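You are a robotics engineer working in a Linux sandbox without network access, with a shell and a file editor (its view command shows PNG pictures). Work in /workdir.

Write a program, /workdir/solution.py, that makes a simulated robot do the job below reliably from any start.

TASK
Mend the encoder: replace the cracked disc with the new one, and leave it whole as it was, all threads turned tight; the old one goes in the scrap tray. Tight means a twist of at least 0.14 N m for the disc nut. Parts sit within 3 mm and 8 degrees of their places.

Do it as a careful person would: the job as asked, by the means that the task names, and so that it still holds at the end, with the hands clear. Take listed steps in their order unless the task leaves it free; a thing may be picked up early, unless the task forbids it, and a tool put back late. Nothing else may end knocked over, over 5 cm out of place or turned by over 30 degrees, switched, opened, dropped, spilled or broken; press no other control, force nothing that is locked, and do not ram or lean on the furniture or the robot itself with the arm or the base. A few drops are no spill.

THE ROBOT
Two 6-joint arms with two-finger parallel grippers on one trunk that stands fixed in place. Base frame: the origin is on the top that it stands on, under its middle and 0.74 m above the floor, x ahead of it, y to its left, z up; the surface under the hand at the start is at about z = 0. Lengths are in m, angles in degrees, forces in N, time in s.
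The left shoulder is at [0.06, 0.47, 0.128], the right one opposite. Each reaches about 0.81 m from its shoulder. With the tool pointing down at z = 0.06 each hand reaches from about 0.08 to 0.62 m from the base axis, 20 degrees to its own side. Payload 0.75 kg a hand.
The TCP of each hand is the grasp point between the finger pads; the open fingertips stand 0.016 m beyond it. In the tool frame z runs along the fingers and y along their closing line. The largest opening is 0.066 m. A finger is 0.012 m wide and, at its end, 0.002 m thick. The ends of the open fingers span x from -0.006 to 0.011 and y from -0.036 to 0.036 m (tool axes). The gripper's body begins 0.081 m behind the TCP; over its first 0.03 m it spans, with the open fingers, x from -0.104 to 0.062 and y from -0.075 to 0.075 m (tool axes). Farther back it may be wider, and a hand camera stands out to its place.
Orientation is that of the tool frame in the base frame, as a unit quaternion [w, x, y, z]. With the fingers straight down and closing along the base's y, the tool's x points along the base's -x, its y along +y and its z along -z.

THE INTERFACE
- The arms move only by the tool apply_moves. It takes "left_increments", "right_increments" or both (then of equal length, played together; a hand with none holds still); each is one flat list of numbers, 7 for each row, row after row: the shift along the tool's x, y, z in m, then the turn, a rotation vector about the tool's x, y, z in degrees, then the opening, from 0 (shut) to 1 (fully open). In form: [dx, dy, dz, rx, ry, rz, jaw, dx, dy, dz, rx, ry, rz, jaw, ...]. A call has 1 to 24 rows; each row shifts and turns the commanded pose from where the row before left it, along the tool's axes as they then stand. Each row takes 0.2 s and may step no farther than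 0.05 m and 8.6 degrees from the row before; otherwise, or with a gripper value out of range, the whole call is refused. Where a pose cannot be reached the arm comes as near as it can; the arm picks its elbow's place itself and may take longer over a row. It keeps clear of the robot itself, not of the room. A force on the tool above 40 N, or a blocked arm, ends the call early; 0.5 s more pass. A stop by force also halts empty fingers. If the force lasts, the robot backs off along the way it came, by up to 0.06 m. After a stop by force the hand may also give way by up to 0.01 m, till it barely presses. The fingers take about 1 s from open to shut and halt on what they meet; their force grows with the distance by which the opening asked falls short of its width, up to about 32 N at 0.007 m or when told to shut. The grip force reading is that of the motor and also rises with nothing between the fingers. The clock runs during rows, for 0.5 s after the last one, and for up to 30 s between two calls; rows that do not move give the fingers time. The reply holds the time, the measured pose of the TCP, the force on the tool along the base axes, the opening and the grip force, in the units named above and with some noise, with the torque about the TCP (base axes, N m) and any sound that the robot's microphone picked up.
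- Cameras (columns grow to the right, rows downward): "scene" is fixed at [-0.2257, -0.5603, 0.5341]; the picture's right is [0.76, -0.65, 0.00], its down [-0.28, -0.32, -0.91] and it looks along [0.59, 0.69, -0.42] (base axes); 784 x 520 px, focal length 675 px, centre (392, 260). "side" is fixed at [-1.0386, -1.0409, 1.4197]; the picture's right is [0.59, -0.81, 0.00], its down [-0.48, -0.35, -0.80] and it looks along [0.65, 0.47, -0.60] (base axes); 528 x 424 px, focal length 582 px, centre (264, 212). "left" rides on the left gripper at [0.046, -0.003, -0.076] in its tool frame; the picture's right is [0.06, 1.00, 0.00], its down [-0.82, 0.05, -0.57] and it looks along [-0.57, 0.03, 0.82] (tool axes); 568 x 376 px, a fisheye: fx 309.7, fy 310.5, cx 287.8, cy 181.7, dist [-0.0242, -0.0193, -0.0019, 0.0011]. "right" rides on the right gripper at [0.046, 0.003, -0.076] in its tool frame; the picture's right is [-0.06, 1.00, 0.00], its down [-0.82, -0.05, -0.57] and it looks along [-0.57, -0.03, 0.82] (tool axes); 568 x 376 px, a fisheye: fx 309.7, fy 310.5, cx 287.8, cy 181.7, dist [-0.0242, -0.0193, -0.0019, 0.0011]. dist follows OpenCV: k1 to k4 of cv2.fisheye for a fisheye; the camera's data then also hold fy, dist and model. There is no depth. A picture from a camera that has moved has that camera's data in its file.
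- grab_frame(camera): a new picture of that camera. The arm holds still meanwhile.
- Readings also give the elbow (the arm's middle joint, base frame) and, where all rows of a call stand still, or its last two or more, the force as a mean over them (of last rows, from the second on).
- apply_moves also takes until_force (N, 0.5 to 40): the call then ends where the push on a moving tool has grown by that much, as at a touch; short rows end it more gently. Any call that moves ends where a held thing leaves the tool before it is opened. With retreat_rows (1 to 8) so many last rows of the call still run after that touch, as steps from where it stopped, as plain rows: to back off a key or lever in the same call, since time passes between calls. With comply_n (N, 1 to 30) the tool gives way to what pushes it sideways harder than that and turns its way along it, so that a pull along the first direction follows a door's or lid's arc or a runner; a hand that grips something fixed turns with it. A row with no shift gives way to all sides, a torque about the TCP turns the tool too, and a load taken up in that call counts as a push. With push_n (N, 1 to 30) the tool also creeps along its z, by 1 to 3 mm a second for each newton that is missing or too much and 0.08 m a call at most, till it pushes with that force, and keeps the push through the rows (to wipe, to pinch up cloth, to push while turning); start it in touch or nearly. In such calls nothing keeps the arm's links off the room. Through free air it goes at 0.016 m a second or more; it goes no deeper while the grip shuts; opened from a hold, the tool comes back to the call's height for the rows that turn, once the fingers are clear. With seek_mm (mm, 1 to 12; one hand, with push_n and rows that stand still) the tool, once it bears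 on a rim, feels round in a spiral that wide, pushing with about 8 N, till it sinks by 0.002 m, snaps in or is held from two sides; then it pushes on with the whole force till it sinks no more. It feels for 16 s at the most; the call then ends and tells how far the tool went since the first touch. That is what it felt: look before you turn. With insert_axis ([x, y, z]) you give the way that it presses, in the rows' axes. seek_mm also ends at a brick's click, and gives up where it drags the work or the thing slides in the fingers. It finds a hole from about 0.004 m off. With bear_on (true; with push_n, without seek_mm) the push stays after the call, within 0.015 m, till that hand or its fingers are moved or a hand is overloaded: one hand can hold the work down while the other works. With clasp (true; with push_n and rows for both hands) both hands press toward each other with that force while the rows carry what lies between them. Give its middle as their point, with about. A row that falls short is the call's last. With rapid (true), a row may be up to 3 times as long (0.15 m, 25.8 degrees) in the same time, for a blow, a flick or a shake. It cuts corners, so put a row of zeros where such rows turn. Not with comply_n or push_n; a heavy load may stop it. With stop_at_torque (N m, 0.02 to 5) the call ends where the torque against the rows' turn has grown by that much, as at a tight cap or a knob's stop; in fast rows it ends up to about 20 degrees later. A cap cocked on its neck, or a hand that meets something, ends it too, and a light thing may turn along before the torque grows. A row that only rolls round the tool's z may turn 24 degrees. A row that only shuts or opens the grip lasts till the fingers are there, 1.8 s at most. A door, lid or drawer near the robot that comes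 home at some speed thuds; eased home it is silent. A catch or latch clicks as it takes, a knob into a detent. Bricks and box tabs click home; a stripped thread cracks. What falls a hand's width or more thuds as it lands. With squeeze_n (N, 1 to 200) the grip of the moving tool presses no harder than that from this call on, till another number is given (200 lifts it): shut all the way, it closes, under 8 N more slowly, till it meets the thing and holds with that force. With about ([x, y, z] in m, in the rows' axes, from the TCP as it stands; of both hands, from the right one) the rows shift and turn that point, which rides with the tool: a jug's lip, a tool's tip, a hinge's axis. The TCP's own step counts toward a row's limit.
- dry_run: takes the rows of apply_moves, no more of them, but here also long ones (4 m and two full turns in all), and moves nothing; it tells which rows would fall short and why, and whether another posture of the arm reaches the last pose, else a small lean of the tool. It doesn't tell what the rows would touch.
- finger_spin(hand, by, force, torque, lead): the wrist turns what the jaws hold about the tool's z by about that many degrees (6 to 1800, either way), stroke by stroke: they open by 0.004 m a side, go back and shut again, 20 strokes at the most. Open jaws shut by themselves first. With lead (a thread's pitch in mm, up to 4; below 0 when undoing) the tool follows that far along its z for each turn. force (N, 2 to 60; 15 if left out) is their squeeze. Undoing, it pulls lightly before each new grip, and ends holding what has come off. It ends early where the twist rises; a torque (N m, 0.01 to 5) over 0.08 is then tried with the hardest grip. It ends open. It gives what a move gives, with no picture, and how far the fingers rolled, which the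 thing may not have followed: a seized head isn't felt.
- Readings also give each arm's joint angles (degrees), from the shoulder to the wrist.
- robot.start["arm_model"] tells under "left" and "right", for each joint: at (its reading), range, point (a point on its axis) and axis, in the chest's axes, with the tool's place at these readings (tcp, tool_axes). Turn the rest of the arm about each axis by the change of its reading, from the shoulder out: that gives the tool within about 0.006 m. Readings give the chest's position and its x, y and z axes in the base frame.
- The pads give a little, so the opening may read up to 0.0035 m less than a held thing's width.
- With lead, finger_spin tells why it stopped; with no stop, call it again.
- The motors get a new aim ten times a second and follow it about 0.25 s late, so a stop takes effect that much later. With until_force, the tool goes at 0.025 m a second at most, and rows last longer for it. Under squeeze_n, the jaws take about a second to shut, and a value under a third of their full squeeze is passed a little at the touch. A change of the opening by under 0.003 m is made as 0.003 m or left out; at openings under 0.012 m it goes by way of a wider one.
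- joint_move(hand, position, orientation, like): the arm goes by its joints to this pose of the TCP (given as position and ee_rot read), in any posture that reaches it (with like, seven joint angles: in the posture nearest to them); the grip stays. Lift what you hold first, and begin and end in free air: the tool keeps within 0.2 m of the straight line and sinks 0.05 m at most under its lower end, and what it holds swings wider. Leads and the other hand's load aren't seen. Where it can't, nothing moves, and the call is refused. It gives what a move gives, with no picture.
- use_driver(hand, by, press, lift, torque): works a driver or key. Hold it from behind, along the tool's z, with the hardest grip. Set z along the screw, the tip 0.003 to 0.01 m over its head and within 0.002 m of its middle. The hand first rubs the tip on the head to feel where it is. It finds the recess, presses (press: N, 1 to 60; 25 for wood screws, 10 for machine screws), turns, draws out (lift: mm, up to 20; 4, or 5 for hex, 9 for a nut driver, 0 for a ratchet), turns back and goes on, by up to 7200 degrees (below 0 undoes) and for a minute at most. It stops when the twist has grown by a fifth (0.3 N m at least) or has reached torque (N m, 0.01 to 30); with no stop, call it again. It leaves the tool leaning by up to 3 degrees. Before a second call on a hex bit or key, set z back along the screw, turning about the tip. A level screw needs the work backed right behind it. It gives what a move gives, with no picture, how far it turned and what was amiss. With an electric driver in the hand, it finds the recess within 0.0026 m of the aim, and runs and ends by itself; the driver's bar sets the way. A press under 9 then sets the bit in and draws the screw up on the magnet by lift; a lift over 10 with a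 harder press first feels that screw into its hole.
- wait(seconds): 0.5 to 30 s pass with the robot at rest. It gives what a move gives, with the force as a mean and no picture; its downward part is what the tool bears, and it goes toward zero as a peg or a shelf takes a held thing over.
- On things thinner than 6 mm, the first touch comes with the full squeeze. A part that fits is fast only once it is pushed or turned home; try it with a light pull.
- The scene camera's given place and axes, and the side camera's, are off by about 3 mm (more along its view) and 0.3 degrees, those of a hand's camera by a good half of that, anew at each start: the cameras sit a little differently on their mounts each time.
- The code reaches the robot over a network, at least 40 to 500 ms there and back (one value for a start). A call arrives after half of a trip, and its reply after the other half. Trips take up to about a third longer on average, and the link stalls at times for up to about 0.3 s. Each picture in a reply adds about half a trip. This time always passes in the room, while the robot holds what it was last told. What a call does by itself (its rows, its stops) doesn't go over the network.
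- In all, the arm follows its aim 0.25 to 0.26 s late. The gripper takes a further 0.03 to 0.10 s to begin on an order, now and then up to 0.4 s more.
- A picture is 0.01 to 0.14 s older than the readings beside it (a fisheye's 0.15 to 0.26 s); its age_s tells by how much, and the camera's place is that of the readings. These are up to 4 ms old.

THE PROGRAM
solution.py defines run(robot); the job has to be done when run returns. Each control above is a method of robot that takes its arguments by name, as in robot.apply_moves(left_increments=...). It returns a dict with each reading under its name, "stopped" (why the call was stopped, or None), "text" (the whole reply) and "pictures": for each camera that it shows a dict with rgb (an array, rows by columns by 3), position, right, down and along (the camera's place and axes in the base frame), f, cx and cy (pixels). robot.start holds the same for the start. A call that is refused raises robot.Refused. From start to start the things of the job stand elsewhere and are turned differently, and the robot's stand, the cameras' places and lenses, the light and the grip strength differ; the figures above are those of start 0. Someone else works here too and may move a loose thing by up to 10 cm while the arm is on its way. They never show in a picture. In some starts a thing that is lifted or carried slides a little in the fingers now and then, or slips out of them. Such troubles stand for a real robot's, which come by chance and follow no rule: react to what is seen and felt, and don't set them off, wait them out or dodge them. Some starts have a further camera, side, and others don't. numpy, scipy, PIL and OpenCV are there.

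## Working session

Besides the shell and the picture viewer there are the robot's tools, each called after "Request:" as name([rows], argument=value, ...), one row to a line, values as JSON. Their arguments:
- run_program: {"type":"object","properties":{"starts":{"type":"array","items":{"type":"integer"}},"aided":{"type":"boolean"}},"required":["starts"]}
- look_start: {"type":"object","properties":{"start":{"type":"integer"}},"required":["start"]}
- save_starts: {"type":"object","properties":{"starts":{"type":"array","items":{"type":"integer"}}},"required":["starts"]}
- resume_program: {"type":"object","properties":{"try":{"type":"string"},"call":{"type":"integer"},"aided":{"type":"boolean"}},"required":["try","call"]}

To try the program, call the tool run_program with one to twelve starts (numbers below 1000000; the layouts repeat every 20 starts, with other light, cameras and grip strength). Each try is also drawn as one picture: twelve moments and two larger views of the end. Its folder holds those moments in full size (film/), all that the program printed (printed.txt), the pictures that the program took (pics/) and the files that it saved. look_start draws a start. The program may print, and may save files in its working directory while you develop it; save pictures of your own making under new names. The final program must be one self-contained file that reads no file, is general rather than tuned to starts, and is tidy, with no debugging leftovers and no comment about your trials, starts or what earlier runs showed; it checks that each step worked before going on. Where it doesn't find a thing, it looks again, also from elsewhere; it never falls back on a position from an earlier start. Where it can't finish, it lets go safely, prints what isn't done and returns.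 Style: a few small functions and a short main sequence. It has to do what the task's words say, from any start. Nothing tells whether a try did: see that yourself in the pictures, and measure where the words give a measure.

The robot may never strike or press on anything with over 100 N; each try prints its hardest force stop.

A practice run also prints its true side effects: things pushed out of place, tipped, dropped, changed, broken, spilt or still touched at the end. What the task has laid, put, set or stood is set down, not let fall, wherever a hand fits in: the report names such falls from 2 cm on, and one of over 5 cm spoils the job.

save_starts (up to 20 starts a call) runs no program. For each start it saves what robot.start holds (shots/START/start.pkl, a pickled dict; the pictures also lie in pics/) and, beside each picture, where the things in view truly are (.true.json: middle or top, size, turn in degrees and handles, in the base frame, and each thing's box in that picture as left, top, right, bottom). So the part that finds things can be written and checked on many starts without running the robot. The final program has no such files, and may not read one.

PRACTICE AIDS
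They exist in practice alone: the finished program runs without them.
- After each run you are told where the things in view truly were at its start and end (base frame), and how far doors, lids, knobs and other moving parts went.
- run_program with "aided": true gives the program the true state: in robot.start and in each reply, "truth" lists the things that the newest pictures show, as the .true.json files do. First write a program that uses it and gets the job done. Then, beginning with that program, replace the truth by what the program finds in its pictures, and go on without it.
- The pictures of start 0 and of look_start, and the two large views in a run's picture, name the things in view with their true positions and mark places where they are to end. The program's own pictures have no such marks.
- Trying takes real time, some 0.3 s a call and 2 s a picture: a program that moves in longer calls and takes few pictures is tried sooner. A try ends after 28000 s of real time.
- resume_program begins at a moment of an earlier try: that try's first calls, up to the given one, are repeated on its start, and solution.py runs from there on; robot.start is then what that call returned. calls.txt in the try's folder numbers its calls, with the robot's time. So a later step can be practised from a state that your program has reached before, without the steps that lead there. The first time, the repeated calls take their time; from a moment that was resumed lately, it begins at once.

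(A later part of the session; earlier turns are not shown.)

```bash
cd /workdir/runs; grep -v -E "^\S+ \S+    (servo|sight|measure)" 028_start3/log.txt | cut -c1-210; echo; grep -v -E "^\S+ \S+    (servo)" 028_start11/log.txt | grep -v stroke | cut -c1-210 | sed -n 8,200p
```

```text
[16s #9] first fix right [235.09  28.05  -0.  ] [ 0.    0.   -1.43] bias [-1.37 -0.79  0.63  2.51 -1.04 -1.02]
[34s #18] first fix left [235.09  28.05  -0.  ] [ 0.    0.   -1.43] bias [-2.69  1.41 -2.24  0.6   2.1  -3.26]
[34s #18] found new disc [ 178.77 -190.55   -0.  ] ([0.174, -0.188, 0.011], -106.0, 0)
[47s #24]   # 24 heard: pop
[47s #24] grip cover gap 54.0 [ 2.36  0.22 35.04]
[55s #28] choose [144. 176.   0.] [144. 176.   0.]
[67s #33] set down cover [144.54 176.68   1.77] [0.  0.1 0.4] ([0.138, 0.186, 0.023], -92.0, 0)
[89s #44] grip nut gap 20.8 [ 0.92  0.6  19.76]
[91s #45] stroke level 127.3 twist 0.03 gap 20.8 [ -0.07  -0.47 126.11] ([0.225, 0.03, 0.134], 4.0, 0)
[102s #50] grip nut gap 20.8 [ 2.17 -0.17 18.6 ]
[105s #51] stroke level 128.2 twist 0.06 gap 20.8 [ -0.3   -0.28 128.36] ([0.225, 0.03, 0.135], -28.0, 0)
[118s #57] grip nut gap 20.8 [ 1.55  0.69 20.2 ]
[121s #58] stroke level 129.1 twist 0.04 gap 20.8 [ -0.22   0.08 129.59] ([0.225, 0.03, 0.136], -61.0, 0)
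[131s #63] grip nut gap 20.8 [ 1.11  0.36 17.77]
[135s #64] stroke level 130.0 twist 0.04 gap 20.5 [ -0.23  -0.   130.1 ] ([0.225, 0.03, 0.137], -95.0, 0)
[144s #68] grip nut gap 20.5 [ 1.73 -0.02 18.36]
[147s #69] stroke level 130.9 twist 0.03 gap 20.5 [ -0.14   0.41 130.31] ([0.225, 0.03, 0.138], -129.0, 0)
[156s #73] grip nut gap 20.5 [ 1.02  0.27 19.26]
[159s #74] stroke level 131.8 twist 0.02 gap 20.5 [ -0.12  -0.17 131.72] ([0.225, 0.03, 0.139], -160.0, 0)
[171s #80] grip nut gap 20.5 [ 1.61 -0.3  20.66]
[175s #81] stroke level 132.7 twist -0.00 gap 20.5 [ -0.23  -0.54 132.11] ([0.225, 0.03, 0.14], 169.0, 1)
[190s #89] choose [ 32. 184.   0.] [ 32. 184.   0.]
[208s #97] set down nut [ 32.92 182.14   0.78] [ 0.5 -1.8  3.4] ([0.031, 0.195, 0.007], 76.0, 1)
[230s #108] grip cracked disc gap 17.0 [ 1.62 -0.52 20.96]
[239s #112] choose [256.03 262.68   4.  ] [255.57 260.78   4.  ]
[257s #120] set down cracked disc [254.62 261.55   5.46] [1.4 0.3 2. ] ([0.246, 0.265, 0.011], -91.0, 0)
[264s #124] scrap check [(array([252., 264.,   0.]), array([0.05], dtype=float32))]
[264s #124] stance new disc (0, 0) 0.03
[286s #135] grip new disc gap 16.5 [ 1.89 -0.94 19.93]
[294s #139] choose [128. -72.   0.] [128. -72.   0.]
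[311s #146] set down new disc [127.39 -70.5    8.42] [-0.1  1.6  3.5] ([0.12, -0.07, 0.007], -137.0, 0)
[315s #148] stance new disc (-30, 0) 0.022155201535279428
[338s #158] grip new disc gap 16.5 [ 2.46 -0.   20.  ]
[347s #163] line up [ 0.48  0.06 11.33] [-0.33  0.22  0.4 ] in hand [ 2.23  0.01 22.33] ([0.224, 0.03, 0.159], -107.0, 0)
[360s #170] line up [-1.34 -0.57  0.16] [-0.75  0.31  0.04] in hand [ 2.28  0.01 22.17] ([0.223, 0.029, 0.148], -107.0, 0)
[362s #172] line up [-0.53  0.03  0.39] [-0.75  0.5   0.05] in hand [ 2.32  0.01 22.09] ([0.224, 0.03, 0.148], -107.0, 0)
[374s #178] lowered [  0.42   1.44 129.79] [-2.9  7.4 -1.6] ([0.225, 0.031, 0.138], -107.0, 1)
[386s #184] pressed [  1.02   0.04 112.17] [0.1 0.  4. ] ([0.225, 0.03, 0.12], -107.0, 1)
[390s #187] check [0.22 0.35 0.68] 1.015356489947538 ([0.225, 0.03, 0.12], -107.0, 0)
[390s #187] stance nut (0, 0) 0.029125447482999455
[408s #196] grip nut gap 20.5 [ 1.9   0.69 20.18]
[418s #201] line up [ 1.14 -1.28 13.75] [0.76 0.84 0.16] in hand [ 1.93  0.15 21.85] ([0.225, 0.029, 0.161], 77.0, 1)
[423s #204] line up [-0.44  1.08 -0.45] [ 1.44  0.49 -0.11] in hand [ 1.87  0.17 21.91] ([0.224, 0.031, 0.147], 76.0, 1)
[428s #207] line up [-0.16 -0.01 -0.7 ] [ 1.27  0.37 -0.16] in hand [ 1.93  0.16 21.76] ([0.224, 0.029, 0.146], 76.0, 1)
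[432s #209] lowered [  0.78  -0.1  132.07] [-2.3  9.5 10.2] ([0.225, 0.03, 0.139], 76.0, 0)
[439s #210] stroke level 131.8 twist -0.05 gap 20.5 [ -0.54   0.25 130.01] ([0.225, 0.03, 0.139], -158.0, 0)
[462s #222] grip nut gap 20.5 [ 1.3 -0.4 18.5]
[470s #223] stroke level 130.9 twist -0.04 gap 20.5 [ -0.26  -0.07 131.73] ([0.225, 0.03, 0.138], -128.0, 0)
[480s #228] grip nut gap 20.5 [ 1.49  0.77 19.4 ]
[483s #229]   # 229 stopped in row 6 (left hand): the torque grew by the amount asked; the commanded pose is now the measured one
[483s #229] stroke level 130.7 twist 0.03 gap 20.5 [  1.72   0.47 130.91] ([0.225, 0.03, 0.138], 163.0, 0)
[489s #233] twist 0.04487759296860068 [ 0.03 -0.01  0.02  0.  ] ([0.225, 0.03, 0.138], 152.0, 0)
[499s #239] grip nut gap 20.8 [ 2.54 -0.02 18.95]
[509s #240] stroke level 129.8 twist -0.04 gap 20.8 [  0.14  -0.88 131.42] ([0.225, 0.03, 0.137], -180.0, 0)
[519s #245] grip nut gap 20.8 [ 1.15  0.05 19.77]
[527s #246] stroke level 128.9 twist -0.03 gap 20.5 [  0.15  -1.03 130.52] ([0.225, 0.03, 0.136], -157.0, 0)
[537s #251] grip nut gap 20.5 [ 2.13 -0.95 18.49]
[540s #252]   # 252 stopped in row 6 (left hand): the torque grew by the amount asked; the commanded pose is now the measured one
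[540s #252] stroke level 128.7 twist 0.07 gap 20.5 [  1.21  -0.46 128.23] ([0.225, 0.03, 0.136], 135.0, 0)
[546s #256] twist 0.04111609611963521 [-0.03  0.01  0.02  0.02] ([0.225, 0.03, 0.136], 124.0, 0)
[558s #263] grip nut gap 20.8 [-0.14  0.42 20.81]
[568s #264] stroke level 127.8 twist -0.05 gap 20.8 [ -0.31  -0.17 127.73] ([0.225, 0.03, 0.135], 152.0, 0)
[578s #269] grip nut gap 20.8 [ 0.51 -0.12 19.85]
[585s #270]   # 270 stopped in row 20 (left hand): the torque grew by the amount asked; the commanded pose is now the measured one
[585s #270] stroke level 127.1 twist 0.08 gap 20.8 [ -0.95  -1.81 126.37] ([0.225, 0.03, 0.134], -104.0, 0)
[594s #276] twist 0.04247700630206906 [0.05 0.06 0.12 0.18 0.24 0.25] ([0.225, 0.03, 0.134], -119.0, 0)
[599s #279] stance cover (0, 0) 0.03
[624s #292] grip cover gap 54.0 [ 2.11  0.47 35.34]
[634s #297] line up [ 0.86  0.06 41.98] [ 0.9  -0.28  0.26] in hand [ 1.53  0.35 36.08] ([0.226, 0.029, 0.177], -93.0, 1)
[643s #302] line up [ 0.29  1.23 -2.64] [ 0.96 -0.03 -0.43] in hand [ 1.57  0.35 36.05] ([0.225, 0.031, 0.133], -93.0, 1)
[646s #304] line up [-0.65 -0.02  0.65] [ 0.85 -0.04 -0.38] in hand [ 1.57  0.35 36.04] ([0.224, 0.03, 0.137], -93.0, 1)
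[652s #307] lowered [ -0.23  -0.14 101.91] [-2.5  9.1  0.9] ([0.225, 0.029, 0.125], -93.0, 2)
[656s #309] pressed [ -0.33   0.2  102.03] [-2.9  8.2 -1.6] ([0.225, 0.029, 0.125], -93.0, 2)
[661s #312] check [-0.12  0.05  0.2 ] 0.2014308483685859 ([0.225, 0.03, 0.124], -93.0, 0)
[684s #322] push 16 [ 0.1 -3.4 19.3] [ 1.19 -1.83  2.46] ([0.225, 0.029, 0.124], -93.0, 0)
[687s #323]   # 323 heard: snap
[687s #323] push 22 [-1.   0.6 25.2] [ 0.82 -1.53  1.58] ([0.225, 0.03, 0.123], -93.0, 0)
[692s #325] PRINT The encoder is mended.

[30s #18] found new disc [  -0.38 -257.87   -0.  ] ([0.007, -0.253, 0.011], -53.0, 0)
[49s #28]   # 28 heard: pop
[49s #28] grip cover gap 54.1 [ 1.45 -0.27 35.95]
[56s #32] choose [ 200. -216.    0.] [ 200. -216.    0.]
[68s #38] set down cover [ 198.39 -218.6     0.37] [ 0.  -0.7  2.1] ([0.202, -0.218, 0.023], -90.0, 0)
[87s #49] grip nut gap 20.8 [ 1.02 -0.67 17.55]
[99s #55] grip nut gap 20.8 [ 1.33  0.28 17.8 ]
[113s #62] grip nut gap 20.6 [ 2.26  0.24 18.83]
[125s #68] grip nut gap 20.5 [ 1.1   0.77 19.42]
[136s #73] grip nut gap 20.3 [ 2.53  0.2  19.34]
[147s #78] grip nut gap 20.3 [ 2.61 -1.38 18.72]
[164s #87] grip nut gap 20.3 [ 2.43 -1.5  20.51]
[183s #96] choose [ 312. -328.    0.] [ 312. -328.    0.]
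[197s #103] set down nut [ 311.5  -324.66   -0.17] [ 0.  -0.6  1.7] ([0.315, -0.325, 0.007], 76.0, 1)
[217s #115] grip cracked disc gap 17.0 [ 1.21  0.41 21.75]
[224s #119] choose [184.  48.   0.] [184.  48.   0.]
[239s #126] set down cracked disc [184.87  48.91  -0.5 ] [-0.4 -3.7  3.8] ([0.192, 0.05, 0.007], -45.0, 0)
[243s #128] stance cracked disc (45, 0) 0.0255
[256s #134]    sight 25 cracked disc [190.  46.] [0.75] 0.75
[256s #134]    measure 25 cracked disc [1.   1.   1.   0.89] [190.92  48.1   -2.2 ] [-0.08 -0.01  0.  ]
[258s #136]    measure 26 cracked disc [0. 0. 0. 0.] [192.92  44.1   -5.2 ] [-0.08 -0.01  0.  ]
[258s #136] PRINT Once more, as the cracked disc is not where it was.
[264s #139]    sight 27 cracked disc [] [] 0.54
[267s #141]    sight 28 cracked disc [] [] 0.15
[270s #143]    sight 29 cracked disc [128.  28. 128.  30. 130.  30.] [0.74 0.74 0.74] 0.74
[270s #143]    measure 29 cracked disc [1.   1.   0.94 0.86] [131.31  27.5   -3.46] [0.11 0.14 0.  ]
[270s #143] found cracked disc [131.31  27.5   -0.  ] ([0.132, 0.029, 0.007], -39.0, 0)
[270s #143] stance cracked disc (30, 30) -0.002
[275s #146]    sight 30 cracked disc [] [] 0.42
[275s #146]    measure 30 cracked disc [1.   1.   0.74 0.68] [128.72  26.4   -1.73] [-0.07 -0.44  0.  ]
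[281s #150]    measure 31 cracked disc [0.99 1.   0.85 0.7 ] [128.85  25.56  -1.03] [-0.43 -0.82  0.  ]
[285s #152] grip cracked disc gap 16.3 [-3.52  0.58 19.72]
[293s #156] choose [ 32. 184.   0.] [ 32. 184.   0.]
[310s #165] set down cracked disc [ 22.32 185.98   0.23] [-0.6 -0.2  3.3] ([0.023, 0.19, 0.007], -68.0, 0)
[314s #167] stance cracked disc (0, 0) 0.03
[320s #171]    sight 33 cracked disc [ 20. 184.  22. 184.] [0.81 0.81] 0.81
[320s #171]    measure 33 cracked disc [1.   1.   0.91 0.9 ] [ 22.48 183.49  -0.72] [ 0.26 -0.1   0.  ]
[323s #173]    measure 34 cracked disc [0.99 1.   0.92 0.92] [ 21.95 182.44  -0.08] [ 0.44 -0.23  0.  ]
[330s #177] grip cracked disc gap 16.5 [ 1.57 -0.24 19.87]
[337s #181] choose [141.04 159.85   4.  ] [140.95 159.86   4.  ]
[351s #188] set down cracked disc [138.1  159.63   3.34] [ 0.3 -1.8  1.9] ([0.138, 0.164, 0.011], -69.0, 0)
[358s #192]    sight 36 cracked disc [138. 164.] [0.94] 0.94
[358s #192] scrap check [(array([138., 164.,   0.]), array([0.05], dtype=float32))]
[358s #192] stance new disc (0, 0) 0.03
[366s #196]    sight 37 new disc [   2. -256.    4.  -44.] [0.94 0.81] 0.94
[366s #196]    measure 37 new disc [1.   1.   0.69 0.72] [   3.84 -256.82    1.07] [-0.23 -0.39  0.  ]
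[369s #198]    measure 38 new disc [1.   0.93 0.75 0.53] [   4.31 -256.28    2.21] [-0.26 -0.88 -0.  ]
[373s #200] grip new disc gap 17.0 [ 2.08 -0.3  20.66]
[382s #205]    measure 39 new disc [0.92 0.77 0.73 0.97] [120.39 -71.97 156.99] [ 0.14  0.7  -0.2 ]
[382s #205] line up [ 1.22  0.49 16.99] [ 0.14  0.7  -0.2 ] in hand [ 2.41 -0.34 19.31] ([0.125, -0.069, 0.164], -54.0, 0)
[389s #210]    measure 40 new disc [0.95 0.61 0.56 1.  ] [118.08 -72.48 139.99] [ 0.12  0.13 -0.5 ]
[389s #210] line up [-1.09 -0.01 -0.01] [ 0.12  0.13 -0.5 ] in hand [ 2.43 -0.15 19.38] ([0.123, -0.07, 0.147], -54.0, 0)
[393s #213]    measure 41 new disc [0.97 0.61 0.52 1.  ] [119.53 -72.47 139.98] [ 0.1   0.18 -0.52]
[393s #213] line up [ 0.36 -0.   -0.02] [ 0.1   0.18 -0.52] in hand [ 2.43 -0.15 19.37] ([0.125, -0.07, 0.147], -54.0, 0)
[396s #215] lowered [  0.57   0.33 123.85] [-0.8 -3.   0.3] ([0.125, -0.069, 0.131], -54.0, 2)
[408s #222] pressed [  0.29  -0.34 112.56] [-1.8 -4.4  2.6] ([0.125, -0.07, 0.12], -54.0, 2)
[412s #225]    measure 42 new disc [0.98 0.77 0.76 0.76] [119.42 -72.39 112.97] [-0.16  0.82  0.  ]
[412s #225] check [ 0.25  0.08 -0.03] 0.8369606481525819 ([0.125, -0.07, 0.12], -53.0, 0)
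[412s #225] stance nut (-15, 0) 0.028499999999999998
[421s #230]    sight 43 nut [ 314. -324.] [0.89] 0.89
[421s #230]    measure 43 nut [1.   1.   0.86] [ 312.93 -324.33   -1.85] [-0.05 -0.17  0.  ]
[424s #232]    measure 44 nut [1.   1.   0.95] [ 312.83 -324.84   -0.69] [ 0.2   0.12 -0.  ]
[428s #234] grip nut gap 20.8 [ 0.76 -0.75 19.32]
[437s #239]    measure 45 nut [0.96 0.96 0.95] [118.56 -72.63 155.24] [ 0.1   0.55 -0.16]
[437s #239] line up [-0.61 -0.16 15.24] [ 0.1   0.55 -0.16] in hand [ 1.53 -0.1  18.61] ([0.124, -0.07, 0.162], 91.0, 0)
[443s #243]    measure 46 nut [0.96 0.61 0.93] [119.24 -72.71 138.5 ] [ 0.86  0.08 -0.11]
[443s #243] line up [ 0.07 -0.25 -1.5 ] [ 0.86  0.08 -0.11] in hand [ 1.46 -0.09 18.66] ([0.124, -0.07, 0.146], 91.0, 1)
[450s #247] lowered [  0.65   0.11 132.16] [ -1.4 -10.    8.9] ([0.125, -0.07, 0.139], 91.0, 0)
[468s #257] grip nut gap 21.0 [-0.38  0.39 19.45]
[483s #263] grip nut gap 20.8 [ 0.07 -0.69 17.87]
[500s #270] grip nut gap 20.6 [ 0.98 -0.16 18.61]
[515s #275] grip nut gap 20.3 [-0.39  0.42 20.34]
[530s #281] grip nut gap 20.3 [ 2.14 -0.5  18.82]
[547s #286] grip nut gap 20.3 [ 2.15 -1.3  20.32]
[555s #287]   # 287 stopped in row 21 (right hand): the torque grew by the amount asked; the commanded pose is now the measured one
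[561s #292] twist 0.040170299422242026 [0.14 0.12 0.23 0.19 0.2 ] ([0.125, -0.07, 0.134], -105.0, 0)
[566s #295] stance cover (0, 0) 0.03
[573s #300]    sight 47 cover [ 204. -218.] [0.99] 0.99
[573s #300]    measure 47 cover [0.97] [ 198.18 -218.62   -0.99] [ 0.07 -0.11  0.  ]
[576s #302]    measure 48 cover [0.98] [ 198.45 -218.43   -0.39] [ 0.2   0.03 -0.  ]
[582s #305] grip cover gap 54.1 [ 1.31 -0.52 34.83]
[590s #310]    measure 49 cover [0.99] [118.81 -71.79 157.27] [-0.71 -0.24 -0.63]
[590s #310] line up [-0.37  0.68 44.27] [-0.71 -0.24 -0.63] in hand [ 1.26 -0.05 34.41] ([0.125, -0.069, 0.18], -90.0, 0)
[593s #312]    measure 50 cover [0.99] [118.99 -73.16 110.39] [ 0.69 -0.06 -0.18]
[593s #312] line up [-0.18 -0.69 -2.61] [ 0.69 -0.06 -0.18] in hand [ 1.3  -0.04 34.35] ([0.125, -0.071, 0.134], -90.0, 1)
[602s #318]    measure 51 cover [0.98] [119.48 -72.   112.55] [ 0.89 -0.34 -0.63]
[602s #318] line up [ 0.31  0.47 -0.45] [ 0.89 -0.34 -0.63] in hand [ 1.29 -0.04 34.36] ([0.125, -0.07, 0.136], -90.0, 1)
[606s #320] lowered [ -0.14  -0.86 101.61] [ 0.  -2.9  0.9] ([0.125, -0.07, 0.125], -90.0, 1)
[609s #322] pressed [ -0.34  -0.86 101.41] [-0.7 -3.1  0.3] ([0.125, -0.07, 0.125], -90.0, 1)
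[612s #325]    measure 52 cover [1.] [119.1  -72.56 100.09] [-0.14  0.1   0.  ]
[612s #325] check [-0.07 -0.09  0.09] 0.17788334967116282 ([0.125, -0.07, 0.124], -90.0, 0)
[628s #333] push 16 [ 0.9  1.3 20.7] [-0.33  0.94  0.74] ([0.125, -0.07, 0.124], -90.0, 1)
[631s #334]   # 334 heard: snap
[631s #334] push 22 [ 0.3 -0.9 24.7] [0.24 0.78 0.15] ([0.125, -0.07, 0.123], -90.0, 0)
[636s #336] PRINT The encoder is mended.
```

View /workdir/runs/028_start11/film.png

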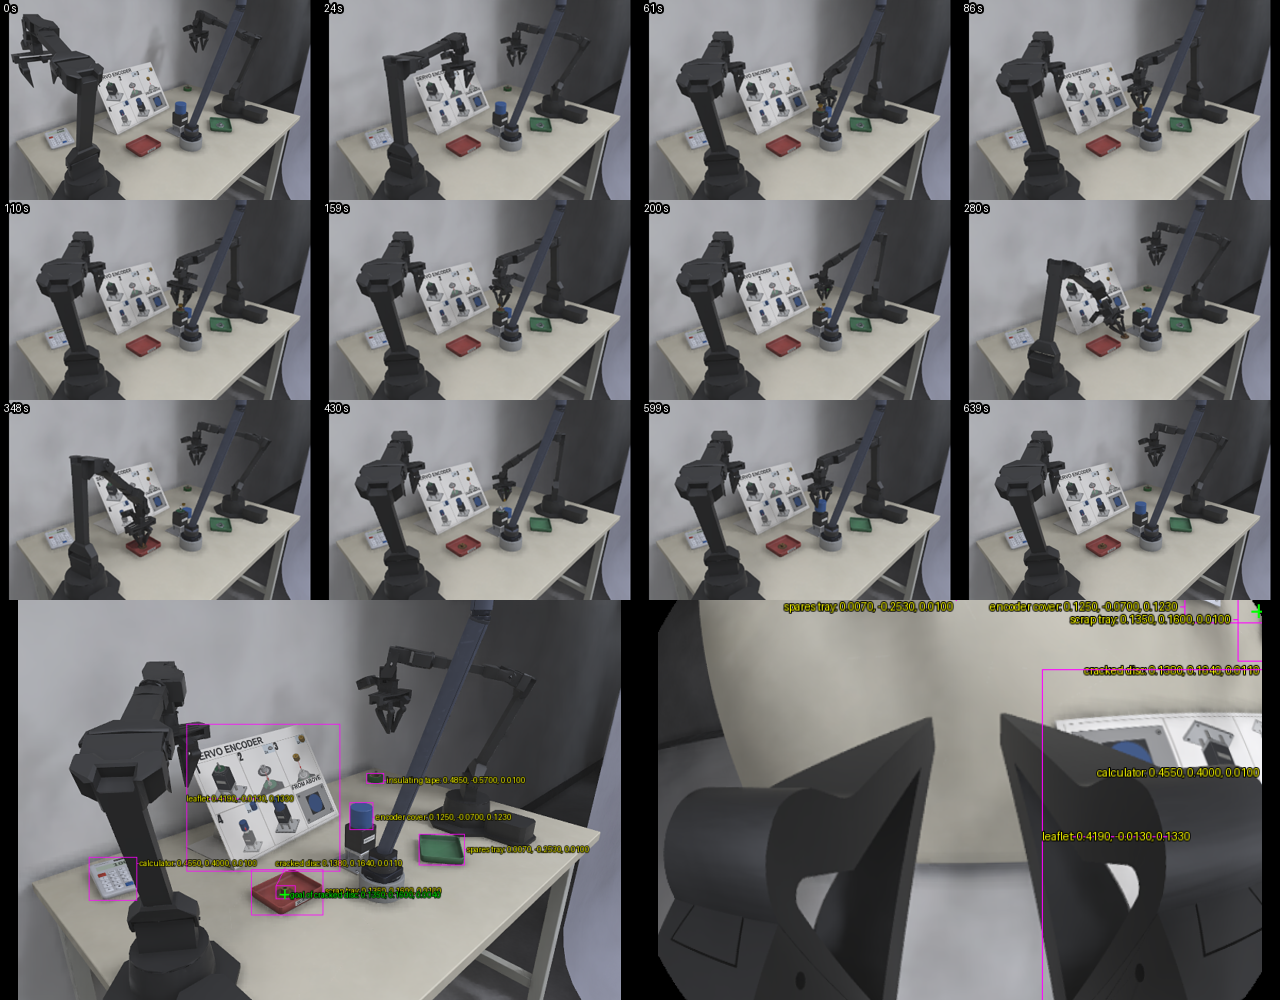

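Request:
run_program(starts=[6,10,2,4,8,12,14,17,18,19,5,7], aided=true)

```text
start 6: the program ran to its end; ended at 542 s after 305 calls; force stops 0; side effects: none; picture: runs/029_start6/film.png
truly, at the start (base frame, m): new disc middle [0.165, -0.063, 0.011], turned -68.0 degrees; encoder cover middle [0.275, 0.03, 0.123], turned -90.0 degrees; scrap top [0.285, 0.26, 0.004], turned -90.0 degrees; scrap tray middle [0.285, 0.26, 0.01], turned -90.0 degrees; leaflet middle [0.53, 0.122, 0.133], turned -110.0 degrees
truly, at the end (base frame, m): new disc middle [0.275, 0.03, 0.12], turned -18.0 degrees; encoder cover middle [0.275, 0.03, 0.123], turned -90.0 degrees; cracked disc middle [0.302, 0.266, 0.011], turned -88.0 degrees; scrap top [0.284, 0.265, 0.004], turned -90.0 degrees; scrap tray middle [0.284, 0.265, 0.01], turned -90.0 degrees; leaflet middle [0.53, 0.122, 0.133], turned -110.0 degrees; spares tray middle [0.164, -0.066, 0.01], turned -68.0 degrees
Once more, as the nut is not where it was.
The encoder is mended.

start 10: the program ran to its end; ended at 633 s after 320 calls; force stops 0; side effects: none; picture: runs/029_start10/film.png
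truly, at the start (base frame, m): new disc middle [0.156, -0.011, 0.011], turned -78.0 degrees; encoder cover middle [0.275, 0.08, 0.123], turned -90.0 degrees; scrap top [0.285, 0.31, 0.004], turned -90.0 degrees; scrap tray middle [0.285, 0.31, 0.01], turned -90.0 degrees
truly, at the end (base frame, m): new disc middle [0.275, 0.08, 0.12], turned 0.0 degrees; encoder cover middle [0.275, 0.08, 0.123], turned -90.0 degrees; cracked disc middle [0.308, 0.311, 0.011], turned -90.0 degrees; scrap top [0.284, 0.31, 0.004], turned -90.0 degrees; scrap tray middle [0.284, 0.31, 0.01], turned -90.0 degrees; spares tray middle [0.156, -0.012, 0.01], turned -78.0 degrees
The encoder is mended.

start 2: the program ran to its end; ended at 538 s after 308 calls; force stops 0; side effects: none; picture: runs/029_start2/film.png
truly, at the start (base frame, m): new disc middle [0.203, -0.306, 0.011], turned -63.0 degrees; encoder cover middle [0.275, -0.07, 0.123], turned -90.0 degrees; scrap top [0.285, 0.16, 0.004], turned -90.0 degrees; spares tray middle [0.203, -0.306, 0.01], turned -63.0 degrees; calculator middle [0.605, 0.4, 0.01], turned -99.0 degrees; scrap tray middle [0.285, 0.16, 0.01], turned -90.0 degrees; leaflet middle [0.546, 0.028, 0.133], turned -71.0 degrees
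truly, at the end (base frame, m): new disc middle [0.275, -0.07, 0.12], turned -62.0 degrees; disc nut middle [0.275, -0.07, 0.134], turned -116.0 degrees; encoder cover middle [0.275, -0.07, 0.123], turned -87.0 degrees; cracked disc middle [0.277, 0.172, 0.011], turned -45.0 degrees; scrap top [0.285, 0.16, 0.004], turned -90.0 degrees; spares tray middle [0.203, -0.306, 0.01], turned -63.0 degrees; scrap tray middle [0.285, 0.16, 0.01], turned -90.0 degrees
Once more, as the cracked disc is not where it was.
The encoder is mended.

start 4: the program ran to its end; ended at 610 s after 343 calls; force stops 0; side effects: none; picture: runs/029_start4/film.png
truly, at the start (base frame, m): new disc middle [0.32, -0.241, 0.011], turned -82.0 degrees; encoder cover middle [0.275, -0.02, 0.123], turned -90.0 degrees; scrap top [0.285, 0.21, 0.004], turned -90.0 degrees; spares tray middle [0.32, -0.241, 0.01], turned -82.0 degrees; scrap tray middle [0.285, 0.21, 0.01], turned -90.0 degrees; leaflet middle [0.566, 0.019, 0.133], turned -96.0 degrees
truly, at the end (base frame, m): new disc middle [0.275, -0.02, 0.12], turned -79.0 degrees; disc nut middle [0.275, -0.02, 0.134], turned -122.0 degrees; encoder cover middle [0.275, -0.02, 0.123], turned -89.0 degrees; cracked disc middle [0.288, 0.211, 0.011], turned -84.0 degrees; scrap top [0.285, 0.206, 0.004], turned -90.0 degrees; spares tray middle [0.32, -0.242, 0.01], turned -82.0 degrees; scrap tray middle [0.285, 0.206, 0.01], turned -90.0 degrees
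The encoder is mended.

start 8: the program ran to its end; ended at 524 s after 312 calls; force stops 0; side effects: none; picture: runs/029_start8/film.png
truly, at the start (base frame, m): new disc middle [0.277, -0.141, 0.011], turned -76.0 degrees; encoder cover middle [0.225, 0.03, 0.123], turned -90.0 degrees; scrap top [0.235, 0.26, 0.004], turned -90.0 degrees; scrap tray middle [0.235, 0.26, 0.01], turned -90.0 degrees; spares tray middle [0.277, -0.141, 0.01], turned -76.0 degrees; leaflet middle [0.503, 0.084, 0.133], turned -79.0 degrees
truly, at the end (base frame, m): new disc middle [0.225, 0.03, 0.12], turned -70.0 degrees; encoder cover middle [0.225, 0.03, 0.123], turned -92.0 degrees; cracked disc middle [0.235, 0.264, 0.011], turned -90.0 degrees; scrap top [0.235, 0.26, 0.004], turned -90.0 degrees; scrap tray middle [0.235, 0.26, 0.01], turned -90.0 degrees; spares tray middle [0.275, -0.146, 0.01], turned -76.0 degrees; leaflet middle [0.503, 0.084, 0.133], turned -79.0 degrees; calculator middle [0.555, 0.5, 0.01], turned -99.0 degrees
The encoder is mended.

start 12: the program ran to its end; ended at 567 s after 315 calls; force stops 0; side effects: none; picture: runs/029_start12/film.png
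truly, at the start (base frame, m): new disc middle [0.23, -0.189, 0.011], turned -59.0 degrees; encoder cover middle [0.225, -0.02, 0.123], turned -90.0 degrees; scrap top [0.235, 0.21, 0.004], turned -90.0 degrees; spares tray middle [0.23, -0.189, 0.01], turned -59.0 degrees; scrap tray middle [0.235, 0.21, 0.01], turned -90.0 degrees; leaflet middle [0.531, -0.082, 0.133], turned -89.0 degrees
truly, at the end (base frame, m): new disc middle [0.225, -0.02, 0.12], turned -58.0 degrees; disc nut middle [0.225, -0.02, 0.134], turned -119.0 degrees; encoder cover middle [0.225, -0.02, 0.123], turned -90.0 degrees; cracked disc middle [0.234, 0.206, 0.011], turned -81.0 degrees; scrap top [0.235, 0.207, 0.004], turned -90.0 degrees; scrap tray middle [0.235, 0.207, 0.01], turned -90.0 degrees; spares tray middle [0.23, -0.189, 0.01], turned -59.0 degrees; leaflet middle [0.531, -0.082, 0.133], turned -89.0 degrees; calculator middle [0.555, 0.45, 0.01], turned -99.0 degrees
The encoder is mended.

start 14: the program ran to its end; ended at 508 s after 298 calls; force stops 0; side effects: none; picture: runs/029_start14/film.png
truly, at the start (base frame, m): new disc middle [0.186, -0.105, 0.011], turned -103.0 degrees; encoder cover middle [0.275, 0.03, 0.123], turned -90.0 degrees; scrap top [0.285, 0.26, 0.004], turned -90.0 degrees; leaflet middle [0.488, -0.099, 0.133], turned -92.0 degrees; scrap tray middle [0.285, 0.26, 0.01], turned -90.0 degrees; spares tray middle [0.186, -0.105, 0.01], turned -103.0 degrees
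truly, at the end (base frame, m): new disc middle [0.275, 0.03, 0.12], turned 79.0 degrees; encoder cover middle [0.275, 0.03, 0.123], turned -96.0 degrees; cracked disc middle [0.304, 0.259, 0.011], turned -90.0 degrees; scrap top [0.285, 0.26, 0.004], turned -90.0 degrees; scrap tray middle [0.285, 0.26, 0.01], turned -90.0 degrees; spares tray middle [0.185, -0.108, 0.01], turned -103.0 degrees; leaflet middle [0.488, -0.099, 0.133], turned -92.0 degrees
The encoder is mended.

start 17: the program ran to its end; ended at 596 s after 309 calls; force stops 0; side effects: none; picture: runs/029_start17/film.png
truly, at the start (base frame, m): new disc middle [0.321, -0.267, 0.011], turned -90.0 degrees; encoder cover middle [0.225, -0.07, 0.123], turned -90.0 degrees; scrap top [0.235, 0.16, 0.004], turned -90.0 degrees; spares tray middle [0.321, -0.267, 0.01], turned -90.0 degrees; calculator middle [0.555, 0.4, 0.01], turned -99.0 degrees; leaflet middle [0.551, 0.044, 0.133], turned -87.0 degrees
truly, at the end (base frame, m): new disc middle [0.225, -0.07, 0.12], turned -95.0 degrees; disc nut middle [0.225, -0.07, 0.134], turned -119.0 degrees; encoder cover middle [0.225, -0.07, 0.123], turned -94.0 degrees; cracked disc middle [0.238, 0.159, 0.011], turned -98.0 degrees; scrap top [0.235, 0.157, 0.004], turned -90.0 degrees; spares tray middle [0.321, -0.268, 0.01], turned -91.0 degrees; scrap tray middle [0.235, 0.157, 0.01], turned -90.0 degrees; calculator middle [0.555, 0.4, 0.01], turned -99.0 degrees
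Once more, as the new disc is not where it was.
The encoder is mended.

start 18: the program ran to its end; ended at 579 s after 324 calls; force stops 0; side effects: none; picture: runs/029_start18/film.png
truly, at the start (base frame, m): new disc middle [0.177, -0.274, 0.011], turned -87.0 degrees; encoder cover middle [0.225, -0.07, 0.123], turned -90.0 degrees; scrap top [0.235, 0.16, 0.004], turned -90.0 degrees; leaflet middle [0.423, -0.04, 0.133], turned -92.0 degrees; spares tray middle [0.177, -0.274, 0.01], turned -87.0 degrees; calculator middle [0.555, 0.4, 0.01], turned -99.0 degrees
truly, at the end (base frame, m): new disc middle [0.225, -0.07, 0.12], turned -86.0 degrees; disc nut middle [0.225, -0.07, 0.134], turned -120.0 degrees; encoder cover middle [0.225, -0.07, 0.123], turned -89.0 degrees; cracked disc middle [0.239, 0.159, 0.011], turned -30.0 degrees; scrap top [0.234, 0.161, 0.004], turned -90.0 degrees; spares tray middle [0.177, -0.274, 0.01], turned -87.0 degrees; scrap tray middle [0.234, 0.161, 0.01], turned -90.0 degrees; leaflet middle [0.423, -0.04, 0.133], turned -92.0 degrees; calculator middle [0.555, 0.4, 0.01], turned -99.0 degrees
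The encoder is mended.

start 19: the program ran to its end; ended at 521 s after 304 calls; force stops 0; side effects: none; picture: runs/029_start19/film.png
truly, at the start (base frame, m): new disc middle [0.146, -0.138, 0.011], turned -97.0 degrees; encoder cover middle [0.275, -0.07, 0.123], turned -90.0 degrees; scrap top [0.285, 0.16, 0.004], turned -90.0 degrees; scrap tray middle [0.285, 0.16, 0.01], turned -90.0 degrees; spares tray middle [0.146, -0.138, 0.01], turned -97.0 degrees; leaflet middle [0.536, -0.054, 0.133], turned -75.0 degrees
truly, at the end (base frame, m): new disc middle [0.275, -0.07, 0.12], turned -34.0 degrees; disc nut middle [0.275, -0.07, 0.134], turned -120.0 degrees; encoder cover middle [0.275, -0.07, 0.123], turned -89.0 degrees; cracked disc middle [0.284, 0.171, 0.011], turned -88.0 degrees; scrap top [0.285, 0.16, 0.004], turned -90.0 degrees; scrap tray middle [0.285, 0.16, 0.01], turned -90.0 degrees; spares tray middle [0.147, -0.137, 0.01], turned -97.0 degrees; leaflet middle [0.536, -0.054, 0.133], turned -75.0 degrees
The encoder is mended.

start 5: the program ran to its end; ended at 556 s after 317 calls; force stops 0; side effects: none; picture: runs/029_start5/film.png
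truly, at the start (base frame, m): new disc middle [0.233, -0.268, 0.011], turned -117.0 degrees; encoder cover middle [0.275, -0.07, 0.123], turned -90.0 degrees; scrap top [0.285, 0.16, 0.004], turned -90.0 degrees; spares tray middle [0.233, -0.268, 0.01], turned -117.0 degrees; leaflet middle [0.571, -0.192, 0.133], turned -85.0 degrees; calculator middle [0.605, 0.4, 0.01], turned -99.0 degrees; scrap tray middle [0.285, 0.16, 0.01], turned -90.0 degrees
truly, at the end (base frame, m): new disc middle [0.275, -0.07, 0.12], turned -114.0 degrees; disc nut middle [0.275, -0.07, 0.134], turned -123.0 degrees; encoder cover middle [0.275, -0.07, 0.123], turned -91.0 degrees; cracked disc middle [0.282, 0.165, 0.011], turned -90.0 degrees; scrap top [0.285, 0.16, 0.004], turned -90.0 degrees; spares tray middle [0.233, -0.266, 0.01], turned -117.0 degrees; scrap tray middle [0.285, 0.16, 0.01], turned -90.0 degrees; leaflet middle [0.571, -0.192, 0.133], turned -85.0 degrees
Once more, as the nut slipped out of the fingers.
Once more, as the nut is not where it was.
The encoder is mended.

start 7: the program ran to its end; ended at 548 s after 327 calls; force stops 0; side effects: none; picture: runs/029_start7/film.png
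truly, at the start (base frame, m): new disc middle [0.165, -0.154, 0.011], turned -113.0 degrees; encoder cover middle [0.275, -0.02, 0.123], turned -90.0 degrees; scrap top [0.285, 0.21, 0.004], turned -90.0 degrees; scrap tray middle [0.285, 0.21, 0.01], turned -90.0 degrees; spares tray middle [0.165, -0.154, 0.01], turned -113.0 degrees; leaflet middle [0.53, -0.055, 0.133], turned -95.0 degrees
truly, at the end (base frame, m): new disc middle [0.275, -0.02, 0.12], turned -97.0 degrees; disc nut middle [0.275, -0.02, 0.134], turned -119.0 degrees; encoder cover middle [0.275, -0.02, 0.123], turned -90.0 degrees; cracked disc middle [0.294, 0.215, 0.011], turned -69.0 degrees; scrap top [0.285, 0.21, 0.004], turned -90.0 degrees; scrap tray middle [0.285, 0.21, 0.01], turned -90.0 degrees; spares tray middle [0.165, -0.156, 0.01], turned -112.0 degrees; leaflet middle [0.53, -0.055, 0.133], turned -95.0 degrees
Once more, as the cracked disc is not where it was.
The encoder is mended.
```

```bash
cd /workdir/runs; for r in 029_*; do echo "== $r"; grep -E "\] twist|heard|PRINT|push |moved in hand" $r/log.txt | grep -v "heard: pop" | cut -c1-170; done
```

```text
== 029_start10
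[512s #251] twist 0.0510993905063102 [0.07 0.09 0.12 0.14 0.14 0.16 0.26 0.24] ([0.275, 0.08, 0.134], -122.0, 0)
[621s #315] push 16 [ 0.  -1.3 18.4] [-0.73  1.31  0.64] ([0.275, 0.08, 0.124], -90.0, 0)
[624s #316]   # 316 heard: snap
[624s #316] push 22 [ 0.3 -1.  26.7] [-1.08  1.89 -0.35] ([0.275, 0.08, 0.123], -90.0, 0)
[629s #318] PRINT The encoder is mended.
== 029_start12
[490s #268] twist 0.04003787810609471 [0.22 0.18 0.19] ([0.225, -0.02, 0.134], -119.0, 0)
[556s #310] push 16 [ 1.8  4.4 19.2] [-0.04  1.48  1.81] ([0.225, -0.02, 0.124], -90.0, 1)
[558s #311]   # 311 heard: snap
[558s #311] push 22 [ 1.8 -0.2 25.6] [0.36 1.26 1.  ] ([0.225, -0.02, 0.123], -90.0, 0)
[562s #313] PRINT The encoder is mended.
== 029_start14
[441s #253] twist 0.049605493863237884 [0.05 0.12 0.14 0.15 0.19 0.24] ([0.275, 0.03, 0.134], -121.0, 0)
[498s #293] push 16 [-0.5 -3.9 21.1] [ 0.93 -0.72  1.63] ([0.276, 0.029, 0.124], -96.0, 0)
[500s #294]   # 294 heard: snap
[500s #294] push 22 [-1.5 -0.6 27. ] [ 0.55 -0.62  0.87] ([0.275, 0.03, 0.123], -96.0, 0)
[504s #296] PRINT The encoder is mended.
== 029_start17
[300s #158] PRINT Once more, as the new disc is not where it was.
[512s #261] twist 0.03285623343949261 [0.1  0.15 0.16 0.19 0.26] ([0.225, -0.07, 0.134], -118.0, 0)
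[584s #304] push 16 [ 0.4  2.1 19.8] [-0.44 -0.03  1.66] ([0.225, -0.07, 0.124], -94.0, 1)
[587s #305]   # 305 heard: snap
[587s #305] push 22 [-1.9 -3.7 23.4] [-0.54 -0.38  0.91] ([0.225, -0.07, 0.123], -94.0, 0)
[592s #307] PRINT The encoder is mended.
== 029_start18
[509s #281] twist 0.04536748429823456 [0.15 0.14 0.24 0.23] ([0.225, -0.07, 0.134], -120.0, 0)
[569s #320] push 16 [-0.1  1.6 19.2] [1.06 0.02 1.03] ([0.225, -0.07, 0.124], -89.0, 0)
[572s #321]   # 321 heard: snap
[572s #321] push 22 [-1.3 -3.6 25.1] [ 0.74 -0.28  0.1 ] ([0.225, -0.07, 0.123], -89.0, 0)
[576s #323] PRINT The encoder is mended.
== 029_start19
[455s #261] twist 0.038482608087556595 [0.13 0.16 0.22 0.25] ([0.275, -0.07, 0.134], -120.0, 0)
[512s #300] push 16 [ 0.5  1.7 20.8] [-1.04  1.05  1.62] ([0.275, -0.069, 0.124], -89.0, 0)
[514s #301]   # 301 heard: snap
[514s #301] push 22 [ 0.  -2.1 25.2] [-1.58  0.62  0.69] ([0.275, -0.07, 0.123], -89.0, 0)
[518s #303] PRINT The encoder is mended.
== 029_start2
[230s #134] PRINT Once more, as the cracked disc is not where it was.
[459s #256] twist 0.0505193291569042 [0.12 0.18 0.19 0.21] ([0.275, -0.07, 0.134], -116.0, 0)
[527s #303] push 16 [ 3.   4.  19.4] [-0.29  0.15  0.71] ([0.275, -0.07, 0.124], -87.0, 1)
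[530s #304]   # 304 heard: snap
[530s #304] push 22 [ 2.4  2.6 27. ] [-0.23 -0.46  0.09] ([0.275, -0.07, 0.123], -87.0, 0)
[534s #306] PRINT The encoder is mended.
== 029_start4
[531s #294] twist 0.03816893319033296 [0.08 0.12 0.15 0.21 0.21 0.25] ([0.275, -0.02, 0.134], -122.0, 0)
[598s #338] push 16 [ 3.2  4.  18.6] [ 1.17 -0.3   1.72] ([0.275, -0.02, 0.124], -89.0, 1)
[601s #339]   # 339 heard: snap
[601s #339] push 22 [ 1.1  0.8 27.8] [ 0.63 -0.35  1.07] ([0.275, -0.02, 0.123], -89.0, 0)
[605s #341] PRINT The encoder is mended.
== 029_start5
[165s #94] PRINT Once more, as the nut slipped out of the fingers.
[356s #211] PRINT Once more, as the nut is not where it was.
[486s #274] twist 0.04964916227257185 [0.14 0.11 0.16 0.22 0.23] ([0.275, -0.07, 0.134], -123.0, 0)
[544s #312] push 16 [ 1.4  3.9 20.2] [1.04 0.25 1.44] ([0.275, -0.07, 0.124], -91.0, 0)
[547s #313]   # 313 heard: snap
[547s #313] push 22 [ 0.1  2.2 25.6] [0.36 0.06 0.68] ([0.275, -0.07, 0.123], -91.0, 0)
[551s #315] PRINT The encoder is mended.
== 029_start6
[308s #182] PRINT Once more, as the nut is not where it was.
[455s #251] twist 0.048230613830364984 [0.14 0.15 0.21 0.18 0.28] ([0.275, 0.03, 0.134], -61.0, 0)
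[530s #300] push 16 [ 1.7 -4.2 18.6] [-0.01 -0.56  1.11] ([0.275, 0.03, 0.124], -90.0, 0)
[533s #301]   # 301 heard: snap
[533s #301] push 22 [ 0.7 -2.6 26.5] [-0.33  0.07  0.38] ([0.275, 0.03, 0.123], -90.0, 0)
[537s #303] PRINT The encoder is mended.
== 029_start7
[237s #143] PRINT Once more, as the cracked disc is not where it was.
[474s #276] twist 0.04139606347177117 [0.12 0.16 0.17 0.21 0.23] ([0.275, -0.02, 0.134], -119.0, 0)
[537s #322] push 16 [ 2.1  3.7 19. ] [1.37 2.12 1.82] ([0.275, -0.019, 0.124], -90.0, 0)
[540s #323]   # 323 heard: snap
[540s #323] push 22 [-0.5 -0.5 27.5] [1.23 2.24 1.23] ([0.275, -0.02, 0.123], -90.0, 0)
[544s #325] PRINT The encoder is mended.
== 029_start8
[448s #263] twist 0.029221290033468857 [0.13 0.16 0.2  0.2  0.25] ([0.225, 0.03, 0.134], -122.0, 0)
[514s #308] push 16 [ 1.9 -2.  19.2] [ 0.11 -2.04  2.21] ([0.225, 0.029, 0.124], -92.0, 0)
[516s #309]   # 309 heard: snap
[516s #309] push 22 [-0.3  1.8 25.3] [ 0.36 -1.6   1.44] ([0.225, 0.03, 0.123], -92.0, 0)
[520s #311] PRINT The encoder is mended.
```

```bash
cd /workdir/runs; grep -n -B12 -A30 "slipped" 029_start5/log.txt | grep -v "    servo" | cut -c1-200
```

```text
19-[95s #57] stroke level 128.5 twist 0.05 gap 20.7 [ -0.27  -0.12 127.11] ([0.275, -0.07, 0.136], 102.0, 0)
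20-[105s #63] grip nut gap 20.7 [ 1.37  0.02 21.43]
21-[108s #64] stroke level 129.5 twist 0.02 gap 20.5 [  0.03   0.12 129.63] ([0.275, -0.07, 0.136], 66.0, 0)
22-[117s #69] grip nut gap 20.4 [ 0.47 -0.48 19.53]
23-[120s #70] stroke level 130.4 twist 0.07 gap 20.4 [  0.19  -0.02 129.95] ([0.275, -0.07, 0.137], 34.0, 0)
24-[127s #74] grip nut gap 20.4 [ 0.13  0.46 19.65]
25-[130s #75] stroke level 131.3 twist 0.04 gap 20.4 [ -0.18  -0.13 131.03] ([0.275, -0.07, 0.138], 3.0, 0)
26-[137s #79] grip nut gap 20.4 [-0.19  0.54 21.32]
27-[141s #80] stroke level 132.2 twist 0.04 gap 20.4 [ -0.22   0.14 131.33] ([0.275, -0.07, 0.139], -28.0, 0)
28-[152s #87] grip nut gap 20.4 [-0.12 -0.23 21.41]
29-[155s #88] stroke level 133.1 twist 0.01 gap 20.4 [ -0.22   0.08 132.55] ([0.275, -0.07, 0.14], -57.0, 1)
30-[165s #94]   # 94 stopped in row 3 (right hand): the held thing left the tool; the commanded pose is now the measured one
31:[165s #94] PRINT Once more, as the nut slipped out of the fingers.
32-[169s #98]    measure 21 nut [0.83 1.   0.88] [281.7  -72.54 131.75] [0.02 0.   0.  ]
35-[180s #106] grip nut gap 20.4 [ 2.19  0.51 19.76]
36-[183s #107] stroke level 132.4 twist 0.18 gap 20.8 [  0.78   0.42 127.69] ([0.275, -0.07, 0.139], -73.0, 0)
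37-[198s #116] choose [ 104. -160.    0.] [ 104. -160.    0.]
38-[211s #123] set down nut [ 104.71 -161.99   -4.41] [ 1.2 -1.8 -0.6] ([0.097, -0.16, 0.009], 50.0, 1)
41-[231s #136] grip cracked disc gap 17.0 [ 0.67  0.55 19.6 ]
42-[238s #140] choose [152.  24.   0.] [152.  24.   0.]
43-[255s #149] set down cracked disc [152.17  26.66   0.32] [ 0.1 -1.5  4.2] ([0.142, 0.029, 0.007], -60.0, 0)
44-[258s #151] stance cracked disc (30, 0) 0.027
45-[270s #157]    sight 28 cracked disc [154.  16. 154.  18.] [0.71 0.71] 0.71
46-[270s #157]    measure 28 cracked disc [1.   1.   1.   0.92] [156.43  17.42  -3.52] [-0.01  0.03  0.  ]
47-[274s #160]    measure 29 cracked disc [1.   1.   0.92 0.9 ] [157.47  18.    -4.26] [ 0.1  -0.04  0.  ]
48-[278s #162] grip cracked disc gap 17.0 [ 1.86 -0.29 19.15]
49-[285s #166] choose [301.   167.73   4.  ] [302.37 156.06   4.  ]
50-[298s #173] set down cracked disc [303.64 153.7    3.2 ] [ 2.  -0.1  6.1] ([0.283, 0.16, 0.011], -90.0, 1)
51-[304s #177]    sight 31 cracked disc [298. 160.] [0.91] 0.91
52-[304s #177] scrap check [(array([298., 160.,   0.]), array([0.05], dtype=float32))]
53-[304s #177] stance new disc (0, 0) 0.03
54-[311s #181]    sight 32 new disc [ 150. -464.  236. -270.] [0.67 0.96] 0.96
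55-[311s #181]    measure 32 new disc [1.   0.88 0.79 0.69] [ 237.32 -270.42    0.62] [-0.21 -0.15  0.  ]
56-[314s #183]    measure 33 new disc [1.   1.   0.71 0.52] [ 237.72 -270.76    2.12] [-0.02 -0.81 -0.  ]
57-[317s #185] grip new disc gap 16.9 [ 0.82  0.51 20.15]
59-[326s #190]    measure 34 new disc [0.94 0.59 0.41 0.96] [283.27 -72.   156.61] [-0.59  1.02 -0.11]
60-[326s #190] line up [ 1.46  0.87 16.61] [-0.59  1.02 -0.11] in hand [ 0.62 -0.15 18.84] ([0.276, -0.069, 0.164], -115.0, 1)
```

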